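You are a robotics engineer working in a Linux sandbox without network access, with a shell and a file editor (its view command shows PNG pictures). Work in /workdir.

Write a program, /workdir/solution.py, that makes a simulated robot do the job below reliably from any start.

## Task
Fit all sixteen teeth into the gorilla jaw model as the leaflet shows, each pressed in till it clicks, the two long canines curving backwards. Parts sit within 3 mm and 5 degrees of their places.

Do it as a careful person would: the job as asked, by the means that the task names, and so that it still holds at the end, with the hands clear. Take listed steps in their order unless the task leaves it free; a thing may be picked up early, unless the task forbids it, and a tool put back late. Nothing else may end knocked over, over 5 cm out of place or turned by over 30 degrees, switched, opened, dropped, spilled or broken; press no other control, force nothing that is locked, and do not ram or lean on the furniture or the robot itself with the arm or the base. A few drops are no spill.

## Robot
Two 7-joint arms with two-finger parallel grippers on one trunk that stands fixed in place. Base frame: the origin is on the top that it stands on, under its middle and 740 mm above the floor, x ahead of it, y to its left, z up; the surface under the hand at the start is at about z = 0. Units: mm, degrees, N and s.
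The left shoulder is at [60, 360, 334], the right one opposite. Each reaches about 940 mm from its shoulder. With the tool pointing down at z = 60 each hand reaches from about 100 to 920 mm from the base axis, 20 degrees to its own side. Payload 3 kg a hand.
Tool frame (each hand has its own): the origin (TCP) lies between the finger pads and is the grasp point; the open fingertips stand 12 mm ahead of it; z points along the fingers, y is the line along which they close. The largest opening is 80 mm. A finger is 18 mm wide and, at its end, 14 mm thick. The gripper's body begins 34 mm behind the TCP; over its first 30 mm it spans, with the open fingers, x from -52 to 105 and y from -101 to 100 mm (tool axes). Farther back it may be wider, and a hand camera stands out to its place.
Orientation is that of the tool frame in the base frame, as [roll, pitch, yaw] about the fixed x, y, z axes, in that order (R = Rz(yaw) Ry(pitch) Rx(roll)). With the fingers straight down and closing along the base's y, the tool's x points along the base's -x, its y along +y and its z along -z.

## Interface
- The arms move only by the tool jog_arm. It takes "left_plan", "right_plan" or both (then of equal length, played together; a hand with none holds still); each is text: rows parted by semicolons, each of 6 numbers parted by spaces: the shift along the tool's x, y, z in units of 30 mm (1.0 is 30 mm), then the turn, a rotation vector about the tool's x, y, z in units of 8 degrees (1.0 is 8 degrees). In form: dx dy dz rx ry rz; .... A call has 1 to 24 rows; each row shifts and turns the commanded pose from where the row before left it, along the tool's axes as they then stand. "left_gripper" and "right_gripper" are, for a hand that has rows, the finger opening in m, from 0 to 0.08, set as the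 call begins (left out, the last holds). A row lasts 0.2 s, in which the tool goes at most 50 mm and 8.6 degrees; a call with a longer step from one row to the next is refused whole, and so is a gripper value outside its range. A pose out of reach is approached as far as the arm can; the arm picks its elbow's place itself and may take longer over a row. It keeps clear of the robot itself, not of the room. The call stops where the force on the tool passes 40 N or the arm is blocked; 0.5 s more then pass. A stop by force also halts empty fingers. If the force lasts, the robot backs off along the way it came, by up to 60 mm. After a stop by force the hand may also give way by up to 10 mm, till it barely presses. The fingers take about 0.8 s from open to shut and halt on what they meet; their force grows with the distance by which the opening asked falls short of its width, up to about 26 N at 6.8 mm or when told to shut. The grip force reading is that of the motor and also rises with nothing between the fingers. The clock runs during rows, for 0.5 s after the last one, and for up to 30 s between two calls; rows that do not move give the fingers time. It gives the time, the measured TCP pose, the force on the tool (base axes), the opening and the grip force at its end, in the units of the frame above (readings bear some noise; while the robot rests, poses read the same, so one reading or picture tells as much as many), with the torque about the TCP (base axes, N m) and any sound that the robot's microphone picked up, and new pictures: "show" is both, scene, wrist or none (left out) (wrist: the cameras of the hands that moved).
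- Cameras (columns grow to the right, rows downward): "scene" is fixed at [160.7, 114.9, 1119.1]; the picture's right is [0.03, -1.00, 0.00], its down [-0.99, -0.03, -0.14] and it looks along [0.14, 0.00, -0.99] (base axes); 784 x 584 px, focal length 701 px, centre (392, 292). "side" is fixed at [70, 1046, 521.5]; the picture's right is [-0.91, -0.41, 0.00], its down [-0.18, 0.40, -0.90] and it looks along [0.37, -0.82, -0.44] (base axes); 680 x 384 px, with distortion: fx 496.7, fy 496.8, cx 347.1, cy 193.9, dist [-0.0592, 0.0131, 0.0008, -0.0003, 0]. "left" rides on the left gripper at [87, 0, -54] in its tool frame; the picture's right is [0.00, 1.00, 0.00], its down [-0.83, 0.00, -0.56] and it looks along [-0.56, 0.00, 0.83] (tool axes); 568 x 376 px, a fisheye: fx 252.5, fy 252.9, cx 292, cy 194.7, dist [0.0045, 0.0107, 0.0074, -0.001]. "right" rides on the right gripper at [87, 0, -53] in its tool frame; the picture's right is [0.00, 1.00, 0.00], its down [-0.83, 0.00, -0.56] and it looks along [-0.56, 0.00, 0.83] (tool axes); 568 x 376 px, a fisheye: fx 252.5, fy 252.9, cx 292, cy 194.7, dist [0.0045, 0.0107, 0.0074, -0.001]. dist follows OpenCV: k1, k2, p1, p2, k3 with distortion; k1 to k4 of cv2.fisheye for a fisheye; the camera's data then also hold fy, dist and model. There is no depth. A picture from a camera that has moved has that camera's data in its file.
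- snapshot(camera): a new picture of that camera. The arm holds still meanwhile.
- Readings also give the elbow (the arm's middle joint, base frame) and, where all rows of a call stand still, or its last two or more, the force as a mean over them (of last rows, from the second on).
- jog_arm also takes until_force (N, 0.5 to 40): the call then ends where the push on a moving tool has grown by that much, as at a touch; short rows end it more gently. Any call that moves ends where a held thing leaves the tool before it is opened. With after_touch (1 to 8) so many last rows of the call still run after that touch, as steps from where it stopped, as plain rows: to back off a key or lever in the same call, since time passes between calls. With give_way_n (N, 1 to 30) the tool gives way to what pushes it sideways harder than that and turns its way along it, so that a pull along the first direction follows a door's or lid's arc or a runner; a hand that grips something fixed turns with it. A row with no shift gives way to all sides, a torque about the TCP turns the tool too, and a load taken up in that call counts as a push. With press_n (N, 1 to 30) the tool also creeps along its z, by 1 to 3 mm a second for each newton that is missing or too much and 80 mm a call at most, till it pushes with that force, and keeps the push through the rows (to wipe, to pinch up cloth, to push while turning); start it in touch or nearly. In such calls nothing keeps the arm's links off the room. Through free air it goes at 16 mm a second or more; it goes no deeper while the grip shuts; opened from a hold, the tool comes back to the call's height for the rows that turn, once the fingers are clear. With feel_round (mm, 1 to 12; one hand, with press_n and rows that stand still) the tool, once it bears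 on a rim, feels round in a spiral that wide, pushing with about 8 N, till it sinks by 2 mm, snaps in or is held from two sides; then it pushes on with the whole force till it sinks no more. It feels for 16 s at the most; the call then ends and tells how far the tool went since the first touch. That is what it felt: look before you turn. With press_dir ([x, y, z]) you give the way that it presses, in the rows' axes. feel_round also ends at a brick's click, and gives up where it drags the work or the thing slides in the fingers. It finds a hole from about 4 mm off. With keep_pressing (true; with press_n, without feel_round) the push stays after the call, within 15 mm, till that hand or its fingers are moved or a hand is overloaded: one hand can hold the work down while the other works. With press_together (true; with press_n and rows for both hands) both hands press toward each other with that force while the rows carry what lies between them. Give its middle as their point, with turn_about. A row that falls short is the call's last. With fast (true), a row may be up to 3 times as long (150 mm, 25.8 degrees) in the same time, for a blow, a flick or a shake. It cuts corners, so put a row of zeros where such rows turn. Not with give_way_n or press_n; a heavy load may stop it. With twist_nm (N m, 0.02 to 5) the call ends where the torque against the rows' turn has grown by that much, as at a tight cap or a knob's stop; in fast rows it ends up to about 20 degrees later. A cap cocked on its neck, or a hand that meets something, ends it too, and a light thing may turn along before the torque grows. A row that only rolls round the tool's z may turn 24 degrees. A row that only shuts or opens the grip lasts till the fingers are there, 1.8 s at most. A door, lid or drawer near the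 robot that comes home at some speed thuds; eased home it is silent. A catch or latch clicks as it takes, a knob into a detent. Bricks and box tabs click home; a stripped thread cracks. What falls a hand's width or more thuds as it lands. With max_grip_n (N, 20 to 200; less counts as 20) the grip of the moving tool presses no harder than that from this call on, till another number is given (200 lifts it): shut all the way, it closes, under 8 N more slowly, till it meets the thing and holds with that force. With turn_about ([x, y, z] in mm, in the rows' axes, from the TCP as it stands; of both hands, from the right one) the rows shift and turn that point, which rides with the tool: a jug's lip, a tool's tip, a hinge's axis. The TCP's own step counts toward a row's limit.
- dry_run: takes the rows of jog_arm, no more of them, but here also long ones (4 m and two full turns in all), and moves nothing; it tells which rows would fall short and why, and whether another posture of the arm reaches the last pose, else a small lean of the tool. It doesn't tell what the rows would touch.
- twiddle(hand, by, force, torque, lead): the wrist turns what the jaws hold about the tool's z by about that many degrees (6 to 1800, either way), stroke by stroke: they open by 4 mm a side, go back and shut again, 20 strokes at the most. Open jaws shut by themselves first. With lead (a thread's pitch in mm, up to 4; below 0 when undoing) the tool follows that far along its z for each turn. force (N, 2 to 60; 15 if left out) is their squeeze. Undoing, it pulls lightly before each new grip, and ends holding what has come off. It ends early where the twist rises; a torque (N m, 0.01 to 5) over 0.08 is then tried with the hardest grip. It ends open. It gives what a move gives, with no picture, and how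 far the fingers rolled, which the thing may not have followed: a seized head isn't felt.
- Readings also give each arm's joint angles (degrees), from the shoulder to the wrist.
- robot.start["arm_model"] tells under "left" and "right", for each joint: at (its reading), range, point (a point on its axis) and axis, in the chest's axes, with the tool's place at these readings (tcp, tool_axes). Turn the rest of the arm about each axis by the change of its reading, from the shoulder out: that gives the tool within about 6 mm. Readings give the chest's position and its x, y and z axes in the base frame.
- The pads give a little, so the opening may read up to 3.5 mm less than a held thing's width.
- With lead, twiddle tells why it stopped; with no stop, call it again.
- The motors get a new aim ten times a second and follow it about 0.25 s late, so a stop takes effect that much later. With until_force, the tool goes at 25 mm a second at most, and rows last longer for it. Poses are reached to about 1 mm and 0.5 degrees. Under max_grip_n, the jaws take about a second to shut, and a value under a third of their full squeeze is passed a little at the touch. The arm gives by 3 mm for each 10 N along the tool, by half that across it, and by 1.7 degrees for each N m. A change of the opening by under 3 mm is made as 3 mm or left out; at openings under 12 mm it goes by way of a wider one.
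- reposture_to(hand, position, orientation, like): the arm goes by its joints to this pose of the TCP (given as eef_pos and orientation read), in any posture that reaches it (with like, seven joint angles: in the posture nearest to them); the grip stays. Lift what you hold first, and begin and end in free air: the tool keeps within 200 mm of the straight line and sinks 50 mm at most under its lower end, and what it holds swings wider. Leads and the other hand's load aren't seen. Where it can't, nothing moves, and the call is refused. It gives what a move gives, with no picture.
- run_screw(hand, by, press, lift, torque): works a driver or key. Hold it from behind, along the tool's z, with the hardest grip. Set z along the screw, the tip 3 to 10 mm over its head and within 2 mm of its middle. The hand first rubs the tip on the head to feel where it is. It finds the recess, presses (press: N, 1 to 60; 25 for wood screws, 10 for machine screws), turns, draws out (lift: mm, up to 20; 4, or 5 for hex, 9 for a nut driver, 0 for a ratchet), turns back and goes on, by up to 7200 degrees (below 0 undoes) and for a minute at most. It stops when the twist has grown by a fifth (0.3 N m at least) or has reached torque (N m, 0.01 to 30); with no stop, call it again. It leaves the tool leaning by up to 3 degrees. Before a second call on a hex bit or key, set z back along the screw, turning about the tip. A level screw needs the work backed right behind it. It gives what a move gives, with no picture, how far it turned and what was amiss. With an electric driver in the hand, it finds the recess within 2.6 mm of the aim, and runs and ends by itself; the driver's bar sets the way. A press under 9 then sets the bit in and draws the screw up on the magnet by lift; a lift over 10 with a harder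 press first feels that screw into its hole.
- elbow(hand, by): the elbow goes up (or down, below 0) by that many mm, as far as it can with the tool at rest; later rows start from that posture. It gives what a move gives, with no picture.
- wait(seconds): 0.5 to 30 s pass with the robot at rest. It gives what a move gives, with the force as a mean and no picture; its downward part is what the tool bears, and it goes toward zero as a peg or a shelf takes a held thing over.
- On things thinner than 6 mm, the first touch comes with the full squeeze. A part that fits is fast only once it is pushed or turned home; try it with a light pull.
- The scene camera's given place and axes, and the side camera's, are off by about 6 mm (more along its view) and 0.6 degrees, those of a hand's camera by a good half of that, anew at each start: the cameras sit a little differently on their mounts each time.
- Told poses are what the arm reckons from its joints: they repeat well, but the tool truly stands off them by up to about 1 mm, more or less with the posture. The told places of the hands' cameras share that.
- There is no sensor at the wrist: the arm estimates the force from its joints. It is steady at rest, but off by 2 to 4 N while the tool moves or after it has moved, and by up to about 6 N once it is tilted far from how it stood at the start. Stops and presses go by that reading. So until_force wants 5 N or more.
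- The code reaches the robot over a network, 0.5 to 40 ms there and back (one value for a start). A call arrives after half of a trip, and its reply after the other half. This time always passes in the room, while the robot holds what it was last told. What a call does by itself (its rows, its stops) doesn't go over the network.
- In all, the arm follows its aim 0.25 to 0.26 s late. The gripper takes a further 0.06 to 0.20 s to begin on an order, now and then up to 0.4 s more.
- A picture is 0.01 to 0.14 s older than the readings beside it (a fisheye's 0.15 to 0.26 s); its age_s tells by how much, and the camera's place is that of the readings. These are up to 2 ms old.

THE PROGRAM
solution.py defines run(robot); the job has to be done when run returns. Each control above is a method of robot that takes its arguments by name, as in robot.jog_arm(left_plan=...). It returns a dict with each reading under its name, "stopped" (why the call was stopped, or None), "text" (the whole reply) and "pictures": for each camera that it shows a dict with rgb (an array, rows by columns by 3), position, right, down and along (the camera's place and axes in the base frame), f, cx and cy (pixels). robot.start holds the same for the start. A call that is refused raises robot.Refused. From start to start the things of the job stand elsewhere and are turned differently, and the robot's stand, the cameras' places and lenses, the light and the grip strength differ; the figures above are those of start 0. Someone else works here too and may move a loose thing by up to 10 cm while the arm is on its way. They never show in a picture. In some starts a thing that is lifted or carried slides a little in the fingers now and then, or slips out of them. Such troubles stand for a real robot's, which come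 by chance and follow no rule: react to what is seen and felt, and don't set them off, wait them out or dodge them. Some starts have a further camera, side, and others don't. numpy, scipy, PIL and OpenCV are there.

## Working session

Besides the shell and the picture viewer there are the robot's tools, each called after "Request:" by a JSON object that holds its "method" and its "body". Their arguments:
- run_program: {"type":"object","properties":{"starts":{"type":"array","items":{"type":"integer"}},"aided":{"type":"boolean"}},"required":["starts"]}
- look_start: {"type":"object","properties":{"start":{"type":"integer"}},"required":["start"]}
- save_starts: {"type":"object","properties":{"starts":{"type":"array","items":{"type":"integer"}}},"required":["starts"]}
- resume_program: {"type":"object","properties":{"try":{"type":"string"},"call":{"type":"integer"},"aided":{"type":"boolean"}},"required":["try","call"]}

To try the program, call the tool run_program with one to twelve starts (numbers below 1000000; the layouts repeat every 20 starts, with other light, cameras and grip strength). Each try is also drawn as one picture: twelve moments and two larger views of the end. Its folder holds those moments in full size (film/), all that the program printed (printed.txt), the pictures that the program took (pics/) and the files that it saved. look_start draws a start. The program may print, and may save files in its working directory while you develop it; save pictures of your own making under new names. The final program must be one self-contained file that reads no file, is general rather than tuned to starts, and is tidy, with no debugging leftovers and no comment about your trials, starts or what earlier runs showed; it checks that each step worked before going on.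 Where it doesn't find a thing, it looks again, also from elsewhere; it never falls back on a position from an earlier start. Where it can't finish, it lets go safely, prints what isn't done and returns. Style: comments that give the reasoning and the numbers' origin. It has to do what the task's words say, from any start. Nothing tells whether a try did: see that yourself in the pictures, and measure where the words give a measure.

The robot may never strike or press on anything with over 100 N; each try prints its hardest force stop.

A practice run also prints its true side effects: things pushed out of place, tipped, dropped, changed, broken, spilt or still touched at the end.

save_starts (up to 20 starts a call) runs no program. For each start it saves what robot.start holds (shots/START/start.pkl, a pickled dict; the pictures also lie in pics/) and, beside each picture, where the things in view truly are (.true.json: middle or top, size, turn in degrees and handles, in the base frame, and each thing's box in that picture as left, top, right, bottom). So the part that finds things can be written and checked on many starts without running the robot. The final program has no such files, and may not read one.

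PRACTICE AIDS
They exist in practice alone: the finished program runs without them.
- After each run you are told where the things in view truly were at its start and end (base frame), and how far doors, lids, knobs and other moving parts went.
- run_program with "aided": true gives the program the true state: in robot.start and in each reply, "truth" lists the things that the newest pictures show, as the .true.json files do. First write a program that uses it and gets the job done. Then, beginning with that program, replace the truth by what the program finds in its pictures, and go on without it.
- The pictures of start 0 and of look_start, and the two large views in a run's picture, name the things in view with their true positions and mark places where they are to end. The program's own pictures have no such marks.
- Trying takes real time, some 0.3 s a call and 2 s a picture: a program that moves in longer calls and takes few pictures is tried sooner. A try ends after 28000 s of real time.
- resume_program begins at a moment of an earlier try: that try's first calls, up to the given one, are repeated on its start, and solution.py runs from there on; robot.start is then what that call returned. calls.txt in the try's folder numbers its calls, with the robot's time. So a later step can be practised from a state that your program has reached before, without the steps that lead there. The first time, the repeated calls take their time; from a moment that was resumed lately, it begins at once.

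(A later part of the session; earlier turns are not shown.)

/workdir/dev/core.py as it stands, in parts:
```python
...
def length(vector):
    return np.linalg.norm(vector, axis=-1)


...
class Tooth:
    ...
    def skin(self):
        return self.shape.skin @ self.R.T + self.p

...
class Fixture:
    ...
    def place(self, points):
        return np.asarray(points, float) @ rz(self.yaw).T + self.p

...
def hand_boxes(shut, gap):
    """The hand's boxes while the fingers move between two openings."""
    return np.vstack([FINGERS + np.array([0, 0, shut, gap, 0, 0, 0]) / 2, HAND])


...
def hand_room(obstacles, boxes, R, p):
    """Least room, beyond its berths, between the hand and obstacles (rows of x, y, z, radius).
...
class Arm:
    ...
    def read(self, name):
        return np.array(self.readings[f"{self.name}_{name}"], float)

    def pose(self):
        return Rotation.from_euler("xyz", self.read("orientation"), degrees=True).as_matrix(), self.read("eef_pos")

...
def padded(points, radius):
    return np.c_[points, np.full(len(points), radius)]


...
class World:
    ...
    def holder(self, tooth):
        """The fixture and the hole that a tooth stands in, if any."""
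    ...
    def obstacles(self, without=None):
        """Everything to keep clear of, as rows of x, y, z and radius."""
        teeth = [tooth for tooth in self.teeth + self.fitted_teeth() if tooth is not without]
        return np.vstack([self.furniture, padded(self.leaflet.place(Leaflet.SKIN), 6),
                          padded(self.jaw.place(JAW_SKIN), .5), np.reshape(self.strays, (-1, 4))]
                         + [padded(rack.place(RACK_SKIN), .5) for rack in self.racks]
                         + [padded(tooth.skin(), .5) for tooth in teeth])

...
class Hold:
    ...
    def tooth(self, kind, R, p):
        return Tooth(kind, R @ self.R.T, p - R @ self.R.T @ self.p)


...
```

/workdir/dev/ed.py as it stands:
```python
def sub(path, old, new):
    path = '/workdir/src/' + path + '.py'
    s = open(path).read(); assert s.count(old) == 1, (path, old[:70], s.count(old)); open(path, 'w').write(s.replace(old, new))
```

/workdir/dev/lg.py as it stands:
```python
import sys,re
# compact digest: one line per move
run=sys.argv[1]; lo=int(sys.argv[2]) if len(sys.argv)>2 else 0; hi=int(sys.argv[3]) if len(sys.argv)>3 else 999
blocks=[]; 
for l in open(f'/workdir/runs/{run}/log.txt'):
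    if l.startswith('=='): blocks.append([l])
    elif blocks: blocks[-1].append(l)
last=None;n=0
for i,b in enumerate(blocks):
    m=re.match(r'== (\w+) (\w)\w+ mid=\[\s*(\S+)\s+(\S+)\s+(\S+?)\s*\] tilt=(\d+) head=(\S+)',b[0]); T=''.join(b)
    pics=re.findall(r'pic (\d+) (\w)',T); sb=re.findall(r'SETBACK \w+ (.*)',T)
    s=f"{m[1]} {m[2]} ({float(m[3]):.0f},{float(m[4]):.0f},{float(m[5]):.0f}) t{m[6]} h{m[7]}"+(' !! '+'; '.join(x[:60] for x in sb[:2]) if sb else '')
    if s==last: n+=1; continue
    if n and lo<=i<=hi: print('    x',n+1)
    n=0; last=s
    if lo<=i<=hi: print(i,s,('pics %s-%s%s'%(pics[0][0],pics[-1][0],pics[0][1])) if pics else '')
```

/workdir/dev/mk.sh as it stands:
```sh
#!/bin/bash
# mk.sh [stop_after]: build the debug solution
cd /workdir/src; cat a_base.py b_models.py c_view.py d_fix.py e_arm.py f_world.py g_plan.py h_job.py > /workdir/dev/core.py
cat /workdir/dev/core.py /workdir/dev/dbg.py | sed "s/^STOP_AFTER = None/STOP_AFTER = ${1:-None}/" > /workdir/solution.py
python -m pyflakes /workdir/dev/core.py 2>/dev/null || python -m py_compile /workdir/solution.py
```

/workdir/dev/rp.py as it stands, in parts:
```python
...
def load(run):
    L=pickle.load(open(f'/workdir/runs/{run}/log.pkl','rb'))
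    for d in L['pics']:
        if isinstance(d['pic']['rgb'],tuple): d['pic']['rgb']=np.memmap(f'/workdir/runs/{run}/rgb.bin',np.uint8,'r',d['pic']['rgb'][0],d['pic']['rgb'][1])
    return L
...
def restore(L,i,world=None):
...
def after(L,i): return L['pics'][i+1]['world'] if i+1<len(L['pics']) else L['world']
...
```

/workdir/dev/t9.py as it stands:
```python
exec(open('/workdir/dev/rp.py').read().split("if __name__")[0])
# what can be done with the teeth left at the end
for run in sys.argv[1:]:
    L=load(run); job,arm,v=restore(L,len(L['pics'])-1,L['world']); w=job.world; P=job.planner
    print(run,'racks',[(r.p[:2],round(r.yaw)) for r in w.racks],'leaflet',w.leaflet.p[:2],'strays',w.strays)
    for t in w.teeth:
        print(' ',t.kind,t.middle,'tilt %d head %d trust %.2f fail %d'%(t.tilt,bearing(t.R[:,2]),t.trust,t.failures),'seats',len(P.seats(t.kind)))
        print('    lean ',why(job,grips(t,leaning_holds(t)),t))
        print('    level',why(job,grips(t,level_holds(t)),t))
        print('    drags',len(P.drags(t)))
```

Request:
{"method": "run_program", "body": {"starts": [1,2]}}

```text
start 1: the program ran to its end; ended at 891 s after 489 calls; force stops 0; side effects: none; picture: runs/029_start1/film.png
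truly, at the start (base frame, mm): gorilla jaw model middle [294.0, -56.0, 47.0], turned -103.0 degrees; molar tooth middle [308.0, 107.0, 12.0], turned -118.0 degrees; incisor tooth middle [471.0, -181.0, 9.0], turned 32.0 degrees; canine tooth middle [509.0, -9.0, 11.0], turned 118.0 degrees; premolar tooth middle [418.0, 337.0, 10.0], turned -105.0 degrees; molar tooth middle [484.0, 168.0, 12.0], turned -45.0 degrees; incisor tooth middle [325.0, 352.0, 9.0], turned -7.0 degrees; molar tooth middle [298.0, 314.0, 12.0], turned 100.0 degrees; premolar tooth middle [486.0, 39.0, 10.0], turned 160.0 degrees; molar tooth middle [442.0, -448.0, 11.0], turned 61.0 degrees; premolar tooth middle [479.0, -307.0, 10.0], turned -89.0 degrees; incisor tooth middle [533.0, -300.0, 7.0], turned 4.0 degrees; molar tooth middle [298.0, -257.0, 11.0], turned 64.0 degrees; premolar tooth middle [331.0, -378.0, 10.0], turned -80.0 degrees; canine tooth middle [558.0, -464.0, 11.0], turned -142.0 degrees; molar tooth middle [342.0, -451.0, 11.0], turned -161.0 degrees
truly, at the end (base frame, mm): gorilla jaw model middle [294.0, -56.0, 47.0], turned -103.0 degrees; molar tooth middle [303.0, -110.0, 52.0], turned 77.0 degrees; incisor tooth middle [471.0, -181.0, 9.0], turned 32.0 degrees; canine tooth middle [509.0, -9.0, 11.0], turned 118.0 degrees; premolar tooth middle [418.0, 337.0, 10.0], turned -105.0 degrees; molar tooth middle [296.0, -6.0, 52.0], turned -103.0 degrees; incisor tooth middle [325.0, 352.0, 9.0], turned -7.0 degrees; molar tooth middle [333.0, -117.0, 52.0], turned -102.0 degrees; premolar tooth middle [486.0, 39.0, 10.0], turned 160.0 degrees; molar tooth middle [356.0, -20.0, 52.0], turned -104.0 degrees; premolar tooth middle [479.0, -307.0, 10.0],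 turned -89.0 degrees; incisor tooth middle [533.0, -300.0, 7.0], turned 4.0 degrees; molar tooth middle [326.0, -13.0, 52.0], turned -103.0 degrees; premolar tooth middle [331.0, -378.0, 10.0], turned -80.0 degrees; canine tooth middle [558.0, -464.0, 11.0], turned -142.0 degrees; molar tooth middle [274.0, -103.0, 52.0], turned 77.0 degrees
the left arm didn't get to its aim
the right arm didn't get to its aim
Beginning anew: the molar isn't where it was.
Beginning anew: the molar isn't where it was.
Beginning anew: the tooth slipped out.
Beginning anew: from close by, there is no room to take the molar.
calls 488 pics 63 fitted 6 cpu 155 MB 343

start 2: the program ran to its end; ended at 770 s after 430 calls; force stops 0; side effects: none; picture: runs/029_start2/film.png
truly, at the start (base frame, mm): gorilla jaw model middle [423.0, -10.0, 47.0], turned -90.0 degrees; molar tooth middle [474.0, 247.0, 11.0], turned 92.0 degrees; incisor tooth middle [321.0, 139.0, 9.0], turned -105.0 degrees; canine tooth middle [483.0, 437.0, 11.0], turned 171.0 degrees; premolar tooth middle [295.0, 266.0, 10.0], turned 76.0 degrees; molar tooth middle [494.0, 308.0, 12.0], turned -122.0 degrees; incisor tooth middle [467.0, 180.0, 7.0], turned 129.0 degrees; molar tooth middle [440.0, 136.0, 13.0], turned 109.0 degrees; premolar tooth middle [290.0, 127.0, 10.0], turned 64.0 degrees; molar tooth middle [291.0, -272.0, 11.0], turned -5.0 degrees; premolar tooth middle [310.0, -178.0, 10.0], turned -121.0 degrees; incisor tooth middle [329.0, -363.0, 7.0], turned 17.0 degrees; molar tooth middle [520.0, -305.0, 11.0], turned 98.0 degrees; premolar tooth middle [436.0, -405.0, 10.0], turned 162.0 degrees; canine tooth middle [532.0, -197.0, 11.0], turned -111.0 degrees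; molar tooth middle [497.0, -269.0, 11.0], turned -101.0 degrees
truly, at the end (base frame, mm): gorilla jaw model middle [423.0, -10.0, 47.0], turned -90.0 degrees; molar tooth middle [414.0, -60.0, 52.0], turned 90.0 degrees; incisor tooth middle [321.0, 139.0, 9.0], turned -105.0 degrees; canine tooth middle [483.0, 437.0, 11.0], turned 171.0 degrees; premolar tooth middle [295.0, 266.0, 10.0], turned 76.0 degrees; molar tooth middle [414.0, 40.0, 52.0], turned -90.0 degrees; incisor tooth middle [467.0, 180.0, 7.0], turned 129.0 degrees; molar tooth middle [444.0, -60.0, 52.0], turned 90.0 degrees; premolar tooth middle [290.0, 127.0, 10.0], turned 64.0 degrees; molar tooth middle [475.0, -60.0, 52.0], turned 89.0 degrees; premolar tooth middle [310.0, -178.0, 10.0], turned -121.0 degrees; incisor tooth middle [329.0, -363.0, 7.0], turned 17.0 degrees; molar tooth middle [444.0, 40.0, 52.0], turned 90.0 degrees; premolar tooth middle [436.0, -405.0, 10.0], turned 162.0 degrees; canine tooth middle [532.0, -197.0, 11.0], turned -111.0 degrees; molar tooth middle [475.0, 40.0, 52.0], turned -90.0 degrees
the molar isn't where it was
the molar isn't where it was
calls 429 pics 54 fitted 6 cpu 123 MB 342
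```

```bash
cd /workdir && for r in 1 2; do python dev/lg.py 029_start$r | cut -c1-150; done; grep -n -B4 -A2 "SHORT" runs/029_start1/log.txt | cut -c1-250
```

```text
0 shift m (480,164,15) t71 h-134 pics 18-18l
1 shift m (347,-449,13) t65 h18 pics 19-19r
2 shift m (480,164,15) t70 h-135 pics 20-20l
3 shift m (439,-454,13) t65 h-120 pics 21-28r
4 stand_up m (439,-453,13) t66 h-120 pics 29-30r
5 fit m (367,121,35) t0 h0 pics 31-32r
6 stand_up m (302,317,14) t68 h10 pics 33-34r
7 fit m (429,-327,34) t0 h0 pics 35-36l
8 stand_up m (296,-262,14) t65 h-117 pics 37-38r
9 fit m (366,121,35) t0 h0 pics 39-40r
10 shift m (562,302,11) t179 h-77 pics 41-41r
11 stand_up m (560,312,18) t106 h90 !! the molar isn't where it was pics 42-42l
12 stand_up m (546,294,14) t65 h114 pics 43-44l
13 fit m (367,121,34) t0 h0 pics 45-46r
14 stand_up m (360,292,44) t73 h3 !! the molar isn't where it was pics 47-47l
15 shift m (382,-577,11) t180 h58 pics 48-48r
16 shift m (303,110,14) t70 h152 pics 49-49r
17 stand_up m (230,150,14) t70 h2 !! the tooth slipped out pics 50-51r
18 shift m (434,64,14) t65 h-84 pics 52-52l
19 stand_up m (560,300,14) t65 h66 pics 53-54l
20 fit m (430,-328,33) t0 h0 pics 55-56l
21 shift m (376,-566,17) t106 h135 !! from close by, there is no room to take the molar pics 57-57r
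22 stand_up m (380,-576,14) t66 h131 pics 58-59r
23 fit m (428,-329,34) t0 h0 pics 60-62l
0 shift m (489,311,15) t71 h149 pics 18-18l
1 shift m (519,-311,15) t68 h-82 pics 19-19r
2 shift m (523,-204,14) t65 h144 pics 20-20r
    x 2
4 stand_up m (499,-263,14) t66 h78 pics 25-26r
5 fit m (372,176,35) t0 h0 pics 27-28r
6 stand_up m (285,-271,14) t65 h174 pics 29-30r
7 fit m (435,-294,34) t0 h0 pics 31-32l
8 shift m (534,331,11) t180 h172 pics 33-33l
9 shift m (561,-355,11) t180 h-146 pics 34-34l
10 stand_up m (594,-334,16) t106 h-45 pics 35-36r
11 fit m (372,176,35) t0 h0 pics 37-38r
12 shift m (446,137,15) t70 h14 pics 39-39l
13 stand_up m (620,420,15) t70 h44 pics 40-41l
14 fit m (437,-293,34) t0 h0 pics 42-43l
15 stand_up m (540,339,15) t69 h-177 pics 44-45r
16 fit m (372,277,34) t0 h0 pics 46-47r
17 shift m (474,242,14) t66 h-92 pics 48-48l
18 stand_up m (620,390,14) t66 h58 pics 49-50l
19 fit m (375,-197,34) t0 h0 pics 51-53l
36-== shift molar mid=[479.8 163.9  14.7] tilt=71 head=-134 floor=0.0 trust=0.74 fail=0 t=83 cpu=12 MB=339
37-   [65] pic 18 left
38-  refresh Rack True [ 0.2 -0.5  0. ] -0.04
39-   [68] jog_arm left p=[482.3 166.   31.8] F=[-0.1  2.2  1.1] gap=37.4 heard=None stop=stopped in row 2 (left hand): the force on the tool changed by as much as was asked; the commanded pose now lies on the row's line, as far along as the tool got
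40:  SHORT 68 left aim [482.3 166.   31.8] is [482.3 166.   31.8] turn [0. 0. 0.] q [  9.4  33.3   3.6 123.1  41.7  59.3  24.5] | time_s: 98.8 left_eef_pos: [482.3, 166.0, 31.8] left_orientation: [179.9, -45.1, -135.0] left_contact_force: [-0.1, 2.2,
41-== shift molar mid=[ 346.8 -449.    13.4] tilt=65 head=18 floor=0.0 trust=0.91 fail=0 t=99 cpu=22 MB=339
42-   [73] pic 19 right
--
48-  took molar mid=[479.8 163.6  14.7] tilt=70 head=-135 floor=0.0 trust=1.49 fail=0 left p=[482.6 166.5  22.7] lean=45 slack=5.5 w=26.1 cost=-17.9 drop=0.0 gap 24.7 
49-== shift molar mid=[ 439.1 -453.7   13.4] tilt=65 head=-120 floor=0.0 trust=1.32 fail=0 t=178 cpu=40 MB=339
50-   [104] pic 21 right
51-   [107] jog_arm right p=[ 439.4 -453.1   27.2] F=[ 2.6 -1.1  2.2] gap=41.0 heard=None stop=stopped in row 2 (right hand): the force on the tool changed by as much as was asked; the commanded pose now lies on the row's line, as far along as the to
52:  SHORT 107 right aim [ 439.4 -453.1   27.2] is [ 439.4 -453.1   27.2] turn [0. 0. 0.] q [  0.6  28.   -1.9 134.5 -40.5  56.7 -17. ] | time_s: 200.5 left_eef_pos: [379.8, 619.9, 330.0] left_orientation: [-179.8, 0.1, 179.9] left_contact_force: [0.
53-   [112] pic 22 left
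54-   [115] pic 23 left
--
195-== stand_up molar mid=[230.  150.   14.5] tilt=70 head=2 floor=0.0 trust=0.50 fail=2 t=665 cpu=118 MB=340
196-   [365] pic 50 right
197-  took molar mid=[227.9 150.2  14.6] tilt=69 head=2 floor=0.0 trust=1.63 fail=2 right p=[230.9 150.3  16.7] lean=40 slack=5.5 w=26.0 cost=3.8 drop=0.0 gap 24.5 
198-   [371] reposture_to right p=[381.    7.  150.4] F=[ 1.  -0.4 -0.5] gap=0.0 heard=thud stop=stopped (right hand): the held thing left the tool; the commanded pose is now the measured one
199:  SHORT 371 right aim [381.    7.  150.4] is [381.    7.  150.4] turn [0. 0. 0.] q [ 39.1  12.8   2.4 131.1  33.5  52.6 -18.2] | time_s: 684.2 left_eef_pos: [380.3, 619.8, 330.0] left_orientation: [-179.9, 0.0, 180.0] left_contact_force: [0.2, 1.
200-!! SETBACK advance the tooth slipped out
201-PRINT Beginning anew: the tooth slipped out.
```

```bash
cd /workdir && grep -c "didn't get to its aim" runs/0{17,18,19,27}_*/log.txt | grep -v ":0"; grep -h -B1 "SETBACK advance the .* arm didn't" runs/0{17,18,19,27}_*/log.txt | grep -v -e SETBACK -e "^--" | cut -c1-200 | head -20; sed -n 41,52p runs/029_start1/log.txt | cut -c1-220; cat > /tmp/t.py <<'E'
exec(open('/workdir/dev/rp.py').read().split("if __name__")[0])
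L=load('029_start1')
for i,p,g in ((18,[482.3,166,31.8],37.4),(21,[439.4,-453.1,27.2],41)):
    job,arm,v=restore(L,i,after(L,i)); w=job.world; R,_=arm.pose(); p=np.array(p)
    t=min(w.teeth,key=lambda t:length(t.middle-p)); B=hand_boxes(g,g); B[:,6]=0
    for k,b in enumerate(B[:5]):
        print(i,k,'others %.1f own %.1f'%(hand_room(w.obstacles(t),b[None],R,p),hand_room(padded(t.skin(),0),b[None],R,p)))
    print([ (r.p,r.yaw) for r in w.racks], t.middle, t.tilt)
E
python /tmp/t.py
```

```text
runs/017_start1/log.txt:4
runs/017_start3/log.txt:2
runs/017_start6/log.txt:4
runs/018_start12/log.txt:12
runs/018_start4/log.txt:2
runs/019_start13/log.txt:2
runs/019_start15/log.txt:2
runs/019_start28/log.txt:2
runs/027_start37/log.txt:236
   [617] reposture_to right p=[306.  111.3 164.8] F=[ 0.7 -0.2  0.3] gap=0.0 heard=thud stop=stopped (right hand): the held thing left the tool; the commanded pose is now the measured one
   [745] jog_arm right p=[ 559.1 -464.3  116.5] F=[ 0.7 -0.7  0.1] gap=0.0 heard=None stop=stopped in row 4 (right hand): the held thing left the tool; the commanded pose is now the measured one
   [920] jog_arm left p=[340.4 434.9  68.3] F=[-0.5 -0.4 -0.5] gap=0.0 heard=None stop=stopped in row 2 (left hand): the held thing left the tool; the commanded pose is now the measured one
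   [191] reposture_to left p=[423.2 494.  145. ] F=[-1.5  0.2 -1.3] gap=0.0 heard=thud stop=stopped (left hand): the held thing left the tool; the commanded pose is now the measured one
   [878] jog_arm left p=[465.4 -26.7  71.4] F=[-1.5 -0.1 -1. ] gap=0.0 heard=None stop=stopped in row 3 (left hand): the held thing left the tool; the commanded pose is now the measured one
== stand_up molar mid=[230.  270.   14.8] tilt=69 head=-107 floor=0.0 trust=0.50 fail=2 t=636 cpu=132
== stand_up molar mid=[230.  270.   14.8] tilt=69 head=-107 floor=0.0 trust=0.50 fail=3 t=646 cpu=134
== stand_up molar mid=[230.  270.   14.8] tilt=69 head=-107 floor=0.0 trust=0.50 fail=4 t=653 cpu=137
== stand_up molar mid=[230.  270.   14.8] tilt=69 head=-107 floor=0.0 trust=0.50 fail=5 t=704 cpu=152
== stand_up molar mid=[230.  270.   14.8] tilt=69 head=-107 floor=0.0 trust=0.50 fail=6 t=725 cpu=160
   [388] pic 44 right
   [614] jog_arm left p=[467.1 349.6  35.1] F=[ 0.5 -1.1  3.8] gap=27.6 heard=None stop=stopped in row 2 (left hand): the force on the tool changed by as much as was asked; the commanded pose now lies
   [777] jog_arm left p=[340.6 381.3  37.4] F=[-2.1  1.2  3.9] gap=32.7 heard=None stop=stopped in row 2 (left hand): the force on the tool changed by as much as was asked; the commanded pose now lies
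   [291] jog_arm right p=[ 623.1 -298.8   29.7] F=[-1.4  1.5  0.3] gap=40.0 heard=None stop=stopped in row 2 (right hand): the arm was blocked (forearm on something outside); the commanded pose is now
   [835] jog_arm right p=[306.1 275.9  37.5] F=[ 0.  -2.6  1.6] gap=30.1 heard=None stop=stopped in row 2 (right hand): the force on the tool changed by as much as was asked; the commanded pose now li
  SHORT 232 right aim [ 478.5 -133.4   29.4] is [ 478.5 -133.4   29.4] turn [0. 0. 0.] q [ 27.2  24.9   0.9 140.1  -2.4  14.6 -54.2] | time_s: 412.5 left_eef_pos: [379.9, 619.8, 329.9] left_orientatio
  SHORT 1091 right aim [230.2 209.6  72.3] is [232.8 206.9  74.1] turn [ 0.1  0.  -0.2] q [ 72.9  30.4   1.5 118.5 -29.1  30.9 -73.8] | time_s: 2166.2 left_eef_pos: [380.1, 620.2, 330.1] left_orientat
== shift molar mid=[ 346.8 -449.    13.4] tilt=65 head=18 floor=0.0 trust=0.91 fail=0 t=99 cpu=22 MB=339
   [73] pic 19 right
  refresh Rack True [ 0.8 -0.4 -0.2] 0.10
  took molar mid=[ 347.7 -449.5   13.5] tilt=65 head=18 floor=0.0 trust=1.52 fail=0 right p=[ 347.7 -449.5   16.7] lean=45 slack=5.5 w=29.7 cost=-15.6 drop=0.0 gap 28.1 
== shift molar mid=[479.7 163.8  14.7] tilt=70 head=-135 floor=0.0 trust=1.46 fail=0 t=140 cpu=31 MB=339
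   [89] pic 20 left
  refresh Rack True [-1.3 -0.1  0.2] -0.08
  took molar mid=[479.8 163.6  14.7] tilt=70 head=-135 floor=0.0 trust=1.49 fail=0 left p=[482.6 166.5  22.7] lean=45 slack=5.5 w=26.1 cost=-17.9 drop=0.0 gap 24.7 
== shift molar mid=[ 439.1 -453.7   13.4] tilt=65 head=-120 floor=0.0 trust=1.32 fail=0 t=178 cpu=40 MB=339
   [104] pic 21 right
   [107] jog_arm right p=[ 439.4 -453.1   27.2] F=[ 2.6 -1.1  2.2] gap=41.0 heard=None stop=stopped in row 2 (right hand): the force on the tool changed by as much as was asked; the commanded pose now lies on the row's l
  SHORT 107 right aim [ 439.4 -453.1   27.2] is [ 439.4 -453.1   27.2] turn [0. 0. 0.] q [  0.6  28.   -1.9 134.5 -40.5  56.7 -17. ] | time_s: 200.5 left_eef_pos: [379.8, 619.9, 330.0] left_orientation: [-179.8, 0.1, 179
18 0 others 0.9 own 5.4
18 1 others 12.1 own 13.0
18 2 others 14.5 own 19.9
18 3 others 13.7 own 20.0
18 4 others 20.0 own 20.0
[(array([398.2, 194.8,  -0.1]), np.float64(87.22062366236248)), (array([ 399.3, -308.1,   -0.2]), np.float64(99.53989012639829))] [479.7 163.8  14.7] 69.56952188326555
21 0 others 15.3 own 5.1
21 1 others 7.4 own 11.1
21 2 others 3.3 own 17.3
21 3 others 9.1 own 20.0
21 4 others -0.3 own 20.0
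[(array([397. , 194.8,   0. ]), np.float64(87.14170204134372)), (array([ 400.1, -308.4,   -0.5]), np.float64(99.6401539976686))] [ 438.7 -453.2   13.4] 64.93827255999238
```

```bash
cd /workdir && cat > /tmp/e4.py <<'E'
import sys; sys.path.insert(0,'/workdir/dev')
from ed import sub
sub('f_world', '''    def holder(self, tooth):
        """The fixture and the hole that a tooth stands in, if any."""
        for fixture in self.fixtures if tooth.tilt < 30 else ():
            for hole in fixture.holes:
                off = tooth.p - fixture.place([hole.x, hole.y, fixture.SEAT])
                if length(off[:2]) < 7 and -4 < off[2] < 14:
                    return fixture, hole
        return None, None

''', '')
E
grep -n "holder" src/*.py dev/dbg.py; python /tmp/e4.py; bash dev/mk.sh; python -m pyflakes dev/core.py 2>&1 | head; awk 'length>120{print FILENAME":"FNR": "length}' src/*.py
```

```text
src/f_world.py:55:    def holder(self, tooth):
python3.13: No module named pyflakes
src/c_view.py:166: 121
src/c_view.py:186: 121
src/c_view.py:333: 125
src/c_view.py:342: 129
src/d_fix.py:4: 121
src/d_fix.py:23: 121
src/d_fix.py:26: 122
src/d_fix.py:27: 123
src/g_plan.py:293: 123
src/g_plan.py:352: 122
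src/h_job.py:118: 121
src/h_job.py:211: 121
```

Request:
{"method": "run_program", "body": {"starts": [47,57,21,22,24,25,26,29]}}

```text
start 47: the program ran to its end; ended at 1499 s after 834 calls; force stops 0; side effects: none; picture: runs/030_start47/film.png
truly, at the start (base frame, mm): gorilla jaw model middle [310.0, 11.0, 47.0], turned 88.0 degrees; molar tooth middle [250.0, 265.0, 11.0], turned 159.0 degrees; incisor tooth middle [512.0, 159.0, 9.0], turned 153.0 degrees; canine tooth middle [459.0, 453.0, 11.0], turned 113.0 degrees; premolar tooth middle [418.0, 141.0, 10.0], turned -101.0 degrees; molar tooth middle [277.0, 387.0, 12.0], turned 46.0 degrees; incisor tooth middle [450.0, 317.0, 7.0], turned 59.0 degrees; molar tooth middle [475.0, 309.0, 12.0], turned 127.0 degrees; premolar tooth middle [271.0, 189.0, 10.0], turned 146.0 degrees; molar tooth middle [380.0, -352.0, 11.0], turned 159.0 degrees; premolar tooth middle [435.0, -222.0, 10.0], turned -151.0 degrees; incisor tooth middle [447.0, -364.0, 7.0], turned -99.0 degrees; molar tooth middle [266.0, -363.0, 11.0], turned -33.0 degrees; premolar tooth middle [471.0, -272.0, 10.0], turned 160.0 degrees; canine tooth middle [325.0, -407.0, 11.0], turned 123.0 degrees; molar tooth middle [261.0, -222.0, 11.0], turned -176.0 degrees
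truly, at the end (base frame, mm): gorilla jaw model middle [310.0, 12.0, 47.0], turned 88.0 degrees; molar tooth middle [317.0, -39.0, 52.0], turned -92.0 degrees; incisor tooth middle [409.0, 17.0, 55.0], turned -92.0 degrees; canine tooth middle [395.0, 58.0, 63.0], turned 87.0 degrees; premolar tooth middle [344.0, -39.0, 53.0], turned -92.0 degrees; molar tooth middle [321.0, 61.0, 52.0], turned -92.0 degrees; incisor tooth middle [406.0, -18.0, 55.0], turned -92.0 degrees; molar tooth middle [260.0, 63.0, 52.0], turned -92.0 degrees; premolar tooth middle [347.0, 60.0, 53.0], turned -92.0 degrees; molar tooth middle [287.0, -38.0, 52.0], turned -92.0 degrees; premolar tooth middle [366.0, -40.0, 53.0], turned -92.0 degrees; incisor tooth middle [408.0, 0.0, 55.0], turned 89.0 degrees; molar tooth middle [290.0, 62.0, 52.0], turned 88.0 degrees; premolar tooth middle [370.0, 60.0, 53.0], turned -93.0 degrees; canine tooth middle [392.0, -40.0, 63.0], turned 87.0 degrees; molar tooth middle [256.0, -37.0, 52.0], turned -92.0 degrees
Beginning anew: from close by, there is no room to take the incisor.
Not done: incisor.
calls 834 pics 91 fitted 15 cpu 254 MB 341

start 57: the program ran to its end; ended at 1771 s after 981 calls; force stops 0; side effects: none; picture: runs/030_start57/film.png
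truly, at the start (base frame, mm): gorilla jaw model middle [407.0, -4.0, 47.0], turned -92.0 degrees; molar tooth middle [312.0, 168.0, 11.0], turned 52.0 degrees; incisor tooth middle [295.0, 293.0, 9.0], turned -96.0 degrees; canine tooth middle [379.0, 370.0, 11.0], turned -145.0 degrees; premolar tooth middle [499.0, 200.0, 10.0], turned -152.0 degrees; molar tooth middle [377.0, 399.0, 12.0], turned -101.0 degrees; incisor tooth middle [380.0, 114.0, 9.0], turned 29.0 degrees; molar tooth middle [345.0, 358.0, 12.0], turned 26.0 degrees; premolar tooth middle [482.0, 267.0, 10.0], turned 4.0 degrees; molar tooth middle [501.0, -302.0, 11.0], turned -41.0 degrees; premolar tooth middle [329.0, -403.0, 10.0], turned 66.0 degrees; incisor tooth middle [327.0, -290.0, 7.0], turned -123.0 degrees; molar tooth middle [252.0, -149.0, 11.0], turned 156.0 degrees; premolar tooth middle [522.0, -211.0, 10.0], turned 123.0 degrees; canine tooth middle [253.0, -199.0, 11.0], turned 120.0 degrees; molar tooth middle [480.0, -134.0, 11.0], turned -5.0 degrees
truly, at the end (base frame, mm): gorilla jaw model middle [407.0, -5.0, 47.0], turned -92.0 degrees; molar tooth middle [460.0, 44.0, 52.0], turned -92.0 degrees; incisor tooth middle [309.0, -29.0, 55.0], turned -92.0 degrees; canine tooth middle [321.0, -51.0, 63.0], turned -93.0 degrees; premolar tooth middle [347.0, -53.0, 53.0], turned -93.0 degrees; molar tooth middle [457.0, -56.0, 52.0], turned 87.0 degrees; incisor tooth middle [308.0, 7.0, 55.0], turned -90.0 degrees; molar tooth middle [426.0, -55.0, 52.0], turned 87.0 degrees; premolar tooth middle [372.0, 46.0, 53.0], turned -92.0 degrees; molar tooth middle [396.0, -54.0, 52.0], turned -92.0 degrees; premolar tooth middle [350.0, 47.0, 53.0], turned -91.0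 degrees; incisor tooth middle [307.0, -11.0, 55.0], turned 87.0 degrees; molar tooth middle [429.0, 45.0, 52.0], turned -91.0 degrees; premolar tooth middle [369.0, -54.0, 53.0], turned -92.0 degrees; canine tooth middle [324.0, 47.0, 63.0], turned -93.0 degrees; molar tooth middle [399.0, 46.0, 52.0], turned -94.0 degrees
Beginning anew: the tooth slipped out.
Beginning anew: the fingers missed the canine.
All sixteen teeth have clicked home.
calls 981 pics 107 fitted 16 cpu 291 MB 336

start 21: the program ran to its end; ended at 1437 s after 826 calls; force stops 0; side effects: none; picture: runs/030_start21/film.png
truly, at the start (base frame, mm): gorilla jaw model middle [294.0, -56.0, 47.0], turned -103.0 degrees; molar tooth middle [308.0, 107.0, 12.0], turned -118.0 degrees; incisor tooth middle [471.0, -181.0, 9.0], turned 32.0 degrees; canine tooth middle [509.0, -9.0, 11.0], turned 118.0 degrees; premolar tooth middle [418.0, 337.0, 10.0], turned -105.0 degrees; molar tooth middle [484.0, 168.0, 12.0], turned -45.0 degrees; incisor tooth middle [325.0, 352.0, 9.0], turned -7.0 degrees; molar tooth middle [298.0, 314.0, 12.0], turned 100.0 degrees; premolar tooth middle [486.0, 39.0, 10.0], turned 160.0 degrees; molar tooth middle [442.0, -448.0, 11.0], turned 61.0 degrees; premolar tooth middle [479.0, -307.0, 10.0], turned -89.0 degrees; incisor tooth middle [533.0, -300.0, 7.0], turned 4.0 degrees; molar tooth middle [298.0, -257.0, 11.0], turned 64.0 degrees; premolar tooth middle [331.0, -378.0, 10.0], turned -80.0 degrees; canine tooth middle [558.0, -464.0, 11.0], turned -142.0 degrees; molar tooth middle [342.0, -451.0, 11.0], turned -161.0 degrees
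truly, at the end (base frame, mm): gorilla jaw model middle [294.0, -57.0, 47.0], turned -103.0 degrees; molar tooth middle [274.0, -103.0, 52.0], turned -103.0 degrees; incisor tooth middle [194.0, -61.0, 55.0], turned -104.0 degrees; canine tooth middle [223.0, 10.0, 63.0], turned -104.0 degrees; premolar tooth middle [248.0, -97.0, 53.0], turned -103.0 degrees; molar tooth middle [303.0, -110.0, 52.0], turned 77.0 degrees; incisor tooth middle [200.0, -25.0, 55.0], turned -102.0 degrees; molar tooth middle [356.0, -20.0, 52.0], turned 77.0 degrees; premolar tooth middle [271.0, 0.0, 53.0], turned 77.0 degrees; molar tooth middle [333.0, -117.0, 52.0], turned 78.0 degrees; premolar tooth middle [249.0, 5.0, 53.0], turned 76.0 degrees; incisor tooth middle [196.0, -43.0, 55.0], turned 77.0 degrees; molar tooth middle [296.0, -6.0, 52.0], turned -103.0 degrees; premolar tooth middle [226.0, -92.0, 53.0], turned -103.0 degrees; canine tooth middle [201.0, -85.0, 63.0], turned -104.0 degrees; molar tooth middle [326.0, -13.0, 52.0], turned -103.0 degrees
Beginning anew: from close by, there is no room to take the incisor.
All sixteen teeth have clicked home.
calls 826 pics 92 fitted 16 cpu 165 MB 343

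start 22: the program ran to its end; ended at 1518 s after 875 calls; force stops 0; side effects: none; picture: runs/030_start22/film.png
truly, at the start (base frame, mm): gorilla jaw model middle [423.0, -10.0, 47.0], turned -90.0 degrees; molar tooth middle [474.0, 247.0, 11.0], turned 92.0 degrees; incisor tooth middle [321.0, 139.0, 9.0], turned -105.0 degrees; canine tooth middle [483.0, 437.0, 11.0], turned 171.0 degrees; premolar tooth middle [295.0, 266.0, 10.0], turned 76.0 degrees; molar tooth middle [494.0, 308.0, 12.0], turned -122.0 degrees; incisor tooth middle [467.0, 180.0, 7.0], turned 129.0 degrees; molar tooth middle [440.0, 136.0, 13.0], turned 109.0 degrees; premolar tooth middle [290.0, 127.0, 10.0], turned 64.0 degrees; molar tooth middle [291.0, -272.0, 11.0], turned -5.0 degrees; premolar tooth middle [310.0, -178.0, 10.0], turned -121.0 degrees; incisor tooth middle [329.0, -363.0, 7.0], turned 17.0 degrees; molar tooth middle [520.0, -305.0, 11.0], turned 98.0 degrees; premolar tooth middle [436.0, -405.0, 10.0], turned 162.0 degrees; canine tooth middle [532.0, -197.0, 11.0], turned -111.0 degrees; molar tooth middle [497.0, -269.0, 11.0], turned -101.0 degrees
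truly, at the end (base frame, mm): gorilla jaw model middle [423.0, -10.0, 47.0], turned -90.0 degrees; molar tooth middle [414.0, 40.0, 52.0], turned 90.0 degrees; incisor tooth middle [326.0, 17.0, 55.0], turned -89.0 degrees; canine tooth middle [339.0, 39.0, 63.0], turned -92.0 degrees; premolar tooth middle [388.0, 40.0, 53.0], turned -90.0 degrees; molar tooth middle [445.0, 40.0, 52.0], turned -91.0 degrees; incisor tooth middle [324.0, -19.0, 55.0], turned 91.0 degrees; molar tooth middle [414.0, -60.0, 52.0], turned 91.0 degrees; premolar tooth middle [365.0, 40.0, 53.0], turned -90.0 degrees; molar tooth middle [445.0, -60.0, 52.0], turned 91.0 degrees; premolar tooth middle [365.0, -60.0, 53.0], turned -90.0 degrees; incisor tooth middle [324.0, -1.0, 55.0], turned 89.0 degrees; molar tooth middle [475.0, 40.0, 52.0], turned -91.0 degrees; premolar tooth middle [388.0, -60.0, 53.0], turned -90.0 degrees; canine tooth middle [339.0, -59.0, 63.0], turned -92.0 degrees; molar tooth middle [475.0, -60.0, 52.0], turned -90.0 degrees
Beginning anew: the molar isn't where it was.
All sixteen teeth have clicked home.
calls 875 pics 95 fitted 16 cpu 197 MB 345

start 24: the program ran to its end; ended at 1542 s after 888 calls; force stops 0; side effects: none; picture: runs/030_start24/film.png
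truly, at the start (base frame, mm): gorilla jaw model middle [359.0, 65.0, 47.0], turned 100.0 degrees; molar tooth middle [519.0, 314.0, 11.0], turned -60.0 degrees; incisor tooth middle [360.0, 239.0, 7.0], turned 144.0 degrees; canine tooth middle [358.0, 500.0, 11.0], turned -115.0 degrees; premolar tooth middle [420.0, 216.0, 10.0], turned 171.0 degrees; molar tooth middle [302.0, 456.0, 11.0], turned -170.0 degrees; incisor tooth middle [457.0, 361.0, 9.0], turned 39.0 degrees; molar tooth middle [301.0, 324.0, 12.0], turned -48.0 degrees; premolar tooth middle [524.0, 252.0, 10.0], turned 83.0 degrees; molar tooth middle [492.0, -319.0, 11.0], turned -7.0 degrees; premolar tooth middle [326.0, -275.0, 10.0], turned -105.0 degrees; incisor tooth middle [460.0, -193.0, 7.0], turned 88.0 degrees; molar tooth middle [299.0, -97.0, 11.0], turned 84.0 degrees; premolar tooth middle [479.0, -112.0, 10.0], turned 27.0 degrees; canine tooth middle [235.0, -194.0, 11.0], turned 130.0 degrees; molar tooth middle [231.0, -136.0, 11.0], turned 114.0 degrees
truly, at the end (base frame, mm): gorilla jaw model middle [359.0, 65.0, 47.0], turned 100.0 degrees; molar tooth middle [376.0, 18.0, 52.0], turned -81.0 degrees; incisor tooth middle [459.0, 55.0, 55.0], turned -80.0 degrees; canine tooth middle [433.0, 128.0, 63.0], turned 100.0 degrees; premolar tooth middle [386.0, 121.0, 53.0], turned -80.0 degrees; molar tooth middle [329.0, 111.0, 52.0], turned 99.0 degrees; incisor tooth middle [450.0, 108.0, 55.0], turned 99.0 degrees; molar tooth middle [359.0, 116.0, 52.0], turned 99.0 degrees; premolar tooth middle [402.0, 22.0, 53.0], turned -80.0 degrees; molar tooth middle [316.0, 7.0, 52.0], turned -81.0 degrees; premolar tooth middle [424.0, 26.0, 53.0], turned 99.0 degrees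; incisor tooth middle [455.0, 91.0, 55.0], turned -79.0 degrees; molar tooth middle [346.0, 12.0, 52.0], turned -80.0 degrees; premolar tooth middle [408.0, 124.0, 53.0], turned 100.0 degrees; canine tooth middle [450.0, 31.0, 63.0], turned 100.0 degrees; molar tooth middle [299.0, 106.0, 52.0], turned 99.0 degrees
Beginning anew: the molar isn't where it was.
Beginning anew: the left arm didn't get to its aim.
Beginning anew: the fingers missed the incisor.
All sixteen teeth have clicked home.
calls 888 pics 99 fitted 16 cpu 201 MB 342

start 25: the program ran to its end; ended at 1671 s after 913 calls; force stops 0; side effects: none; picture: runs/030_start25/film.png
truly, at the start (base frame, mm): gorilla jaw model middle [432.0, 121.0, 47.0], turned 94.0 degrees; molar tooth middle [374.0, 328.0, 28.0], turned -6.0 degrees; incisor tooth middle [330.0, 374.0, 7.0], turned 39.0 degrees; canine tooth middle [462.0, 269.0, 11.0], turned 127.0 degrees; premolar tooth middle [365.0, 265.0, 10.0], turned 127.0 degrees; molar tooth middle [519.0, 432.0, 12.0], turned -3.0 degrees; incisor tooth middle [329.0, 529.0, 9.0], turned -57.0 degrees; molar tooth middle [294.0, 323.0, 12.0], turned -163.0 degrees; premolar tooth middle [405.0, 518.0, 10.0], turned -146.0 degrees; molar tooth middle [338.0, -263.0, 11.0], turned 154.0 degrees; premolar tooth middle [337.0, -16.0, 10.0], turned -87.0 degrees; incisor tooth middle [284.0, -100.0, 7.0], turned 134.0 degrees; molar tooth middle [333.0, -206.0, 11.0], turned -93.0 degrees; premolar tooth middle [515.0, -245.0, 10.0], turned 155.0 degrees; canine tooth middle [434.0, -87.0, 39.0], turned 1.0 degrees; molar tooth middle [514.0, -150.0, 11.0], turned -106.0 degrees
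truly, at the end (base frame, mm): gorilla jaw model middle [431.0, 120.0, 47.0], turned 94.0 degrees; molar tooth middle [383.0, 67.0, 52.0], turned 92.0 degrees; incisor tooth middle [530.0, 136.0, 55.0], turned 94.0 degrees; canine tooth middle [512.0, 175.0, 63.0], turned 93.0 degrees; premolar tooth middle [493.0, 75.0, 53.0], turned 94.0 degrees; molar tooth middle [414.0, 69.0, 52.0], turned -87.0 degrees; incisor tooth middle [526.0, 154.0, 55.0], turned 94.0 degrees; molar tooth middle [444.0, 71.0, 52.0], turned 94.0 degrees; premolar tooth middle [464.0, 173.0, 53.0], turned 94.0 degrees; molar tooth middle [376.0, 167.0, 52.0], turned 94.0 degrees; premolar tooth middle [486.0, 174.0, 53.0], turned 94.0 degrees; incisor tooth middle [530.0, 101.0, 55.0], turned 94.0 degrees; molar tooth middle [407.0, 169.0, 52.0], turned 93.0 degrees; premolar tooth middle [471.0, 73.0, 53.0], turned 94.0 degrees; canine tooth middle [519.0, 77.0, 63.0], turned 91.0 degrees; molar tooth middle [437.0, 171.0, 52.0], turned -87.0 degrees
Beginning anew: the tooth slipped out.
Beginning anew: the tooth slipped out.
Beginning anew: the left arm didn't get to its aim.
Beginning anew: the tooth slipped out.
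All sixteen teeth have clicked home.
calls 913 pics 101 fitted 16 cpu 254 MB 343

start 26: the program ran to its end; ended at 1688 s after 946 calls; force stops 0; side effects: none; picture: runs/030_start26/film.png
truly, at the start (base frame, mm): gorilla jaw model middle [423.0, 90.0, 47.0], turned -90.0 degrees; molar tooth middle [322.0, 315.0, 11.0], turned 43.0 degrees; incisor tooth middle [377.0, -47.0, 7.0], turned -26.0 degrees; canine tooth middle [267.0, 525.0, 11.0], turned 93.0 degrees; premolar tooth middle [388.0, 218.0, 10.0], turned -44.0 degrees; molar tooth middle [304.0, 404.0, 12.0], turned -139.0 degrees; incisor tooth middle [495.0, 299.0, 9.0], turned 34.0 degrees; molar tooth middle [418.0, 500.0, 12.0], turned 44.0 degrees; premolar tooth middle [290.0, 229.0, 10.0], turned 119.0 degrees; molar tooth middle [481.0, -198.0, 12.0], turned 155.0 degrees; premolar tooth middle [472.0, -285.0, 10.0], turned -121.0 degrees; incisor tooth middle [529.0, -51.0, 7.0], turned 1.0 degrees; molar tooth middle [535.0, -145.0, 11.0], turned 58.0 degrees; premolar tooth middle [527.0, -220.0, 10.0], turned -4.0 degrees; canine tooth middle [495.0, -27.0, 11.0], turned 59.0 degrees; molar tooth middle [322.0, -158.0, 11.0], turned 83.0 degrees
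truly, at the end (base frame, mm): gorilla jaw model middle [423.0, 90.0, 47.0], turned -90.0 degrees; molar tooth middle [475.0, 40.0, 52.0], turned 91.0 degrees; incisor tooth middle [326.0, 63.0, 55.0], turned -89.0 degrees; canine tooth middle [339.0, 139.0, 63.0], turned -87.0 degrees; premolar tooth middle [365.0, 40.0, 53.0], turned -91.0 degrees; molar tooth middle [444.0, 140.0, 52.0], turned 90.0 degrees; incisor tooth middle [324.0, 99.0, 55.0], turned -90.0 degrees; molar tooth middle [414.0, 40.0, 52.0], turned 90.0 degrees; premolar tooth middle [365.0, 140.0, 53.0], turned 91.0 degrees; molar tooth middle [444.0, 40.0, 52.0], turned 89.0 degrees; premolar tooth middle [387.0, 140.0, 53.0], turned -89.0 degrees; incisor tooth middle [326.0, 117.0, 55.0], turned 89.0 degrees; molar tooth middle [475.0, 140.0, 52.0], turned 89.0 degrees; premolar tooth middle [387.0, 40.0, 53.0], turned -90.0 degrees; canine tooth middle [339.0, 41.0, 63.0], turned -90.0 degrees; molar tooth middle [414.0, 140.0, 52.0], turned 90.0 degrees
Beginning anew: from close by, there is no room to take the canine.
All sixteen teeth have clicked home.
calls 946 pics 102 fitted 16 cpu 259 MB 343

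start 29: the program ran to its end; ended at 1473 s after 854 calls; force stops 0; side effects: none; picture: runs/030_start29/film.png
truly, at the start (base frame, mm): gorilla jaw model middle [426.0, 28.0, 47.0], turned -91.0 degrees; molar tooth middle [490.0, 236.0, 11.0], turned 139.0 degrees; incisor tooth middle [473.0, 146.0, 7.0], turned -160.0 degrees; canine tooth middle [519.0, 314.0, 11.0], turned -92.0 degrees; premolar tooth middle [329.0, 305.0, 10.0], turned 24.0 degrees; molar tooth middle [524.0, 411.0, 12.0], turned 120.0 degrees; incisor tooth middle [296.0, 458.0, 9.0], turned -74.0 degrees; molar tooth middle [493.0, 166.0, 12.0], turned -172.0 degrees; premolar tooth middle [447.0, 460.0, 10.0], turned -39.0 degrees; molar tooth middle [430.0, -379.0, 11.0], turned 175.0 degrees; premolar tooth middle [295.0, -251.0, 10.0], turned -88.0 degrees; incisor tooth middle [508.0, -329.0, 7.0], turned 113.0 degrees; molar tooth middle [463.0, -299.0, 11.0], turned -156.0 degrees; premolar tooth middle [305.0, -322.0, 10.0], turned 124.0 degrees; canine tooth middle [334.0, -367.0, 11.0], turned 41.0 degrees; molar tooth middle [361.0, -103.0, 11.0], turned 168.0 degrees
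truly, at the end (base frame, mm): gorilla jaw model middle [427.0, 28.0, 47.0], turned -91.0 degrees; molar tooth middle [417.0, -22.0, 52.0], turned 90.0 degrees; incisor tooth middle [328.0, 20.0, 55.0], turned -91.0 degrees; canine tooth middle [343.0, 78.0, 63.0], turned -90.0 degrees; premolar tooth middle [369.0, 79.0, 53.0], turned -90.0 degrees; molar tooth middle [479.0, 77.0, 52.0], turned 89.0 degrees; incisor tooth middle [328.0, 38.0, 55.0], turned -91.0 degrees; molar tooth middle [449.0, 77.0, 52.0], turned -90.0 degrees; premolar tooth middle [392.0, 78.0, 53.0], turned -91.0 degrees; molar tooth middle [478.0, -23.0, 52.0], turned 89.0 degrees; premolar tooth middle [390.0, -22.0, 53.0], turned -91.0 degrees; incisor tooth middle [329.0, 2.0, 55.0], turned 89.0 degrees; molar tooth middle [447.0, -23.0, 52.0], turned 89.0 degrees; premolar tooth middle [368.0, -21.0, 53.0], turned -90.0 degrees; canine tooth middle [342.0, -20.0, 63.0], turned -90.0 degrees; molar tooth middle [418.0, 78.0, 52.0], turned 90.0 degrees
Beginning anew: the molar isn't where it was.
All sixteen teeth have clicked home.
calls 854 pics 95 fitted 16 cpu 185 MB 336
```

```bash
cd /workdir && python dev/lg.py 030_start47 26 60 | cut -c1-170; python dev/t9.py 030_start47 | cut -c1-250; grep -n "incisor" runs/030_start47/log.txt | head -8 | cut -c1-200
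```

```text
26 stand_up i (452,319,7) t87 h37 pics 66-67l
27 fit i (376,-142,34) t0 h0 pics 68-69l
28 stand_up i (448,-361,7) t86 h60 pics 70-71r
29 fit i (376,-142,34) t0 h0 pics 72-73l
30 shift i (513,162,8) t91 h64 pics 74-74l
31 stand_up i (590,240,8) t91 h64 pics 75-76l
32 fit i (374,221,34) t0 h0 pics 77-78r
33 shift i (488,-5,8) t84 h86 !! from close by, there is no room to take the incisor; no move pics 79-81r
34 stand_up c (459,448,12) t96 h85 pics 82-83l
35 fit c (328,277,34) t0 h0 pics 84-85r
36 stand_up c (325,-410,12) t96 h95 pics 86-87l
37 fit c (380,-192,34) t0 h0 pics 88-90l
030_start47 racks [(array([357.3, 298.6]), 83), (array([ 357.5, -219.3]), 95)] leaflet [521.9 -80.8] strays []
  incisor [487.4  -6.    7. ] tilt 87 head 86 trust 0.82 fail 0 seats 6
    lean  n=14 room=0 (max -10.2)
    level n=860 room=0 (max -3.2)
    drags 0
22:    incisor mid=[452.6 318.3   7.6] tilt=87 head=37 floor=0.0 trust=0.75 fail=0
24:    incisor mid=[513.9 161.4   8.5] tilt=94 head=62 floor=0.0 trust=0.81 fail=0
29:    incisor mid=[487.8  -6.    7.6] tilt=87 head=86 floor=0.0 trust=0.67 fail=0
33:    incisor mid=[ 447.8 -361.4    7.6] tilt=85 head=60 floor=0.0 trust=0.84 fail=0
336:== stand_up incisor mid=[452.5 318.6   7.2] tilt=87 head=37 floor=0.0 trust=1.68 fail=1 t=1012 cpu=152 MB=338
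339:  took incisor mid=[451.8 318.6   6.8] tilt=88 head=37 floor=0.0 trust=1.59 fail=1 left p=[454.2 320.4  16.5] lean=45 slack=5.5 w=17.0 cost=4.6 drop=0.0 gap 15.8 
347:== fit incisor mid=[ 375.5 -142.5   33.8] tilt=0 head=0 floor=0.0 trust=0.50 fail=2 t=1046 cpu=153 MB=338
350:  took incisor mid=[ 376.9 -142.1   33.5] tilt=0 head=59 floor=0.0 trust=1.78 fail=2 left p=[ 376.9 -142.    42.5] lean=0 slack=5.5 w=17.0 cost=1.3 drop=0.0 gap 15.5 
```

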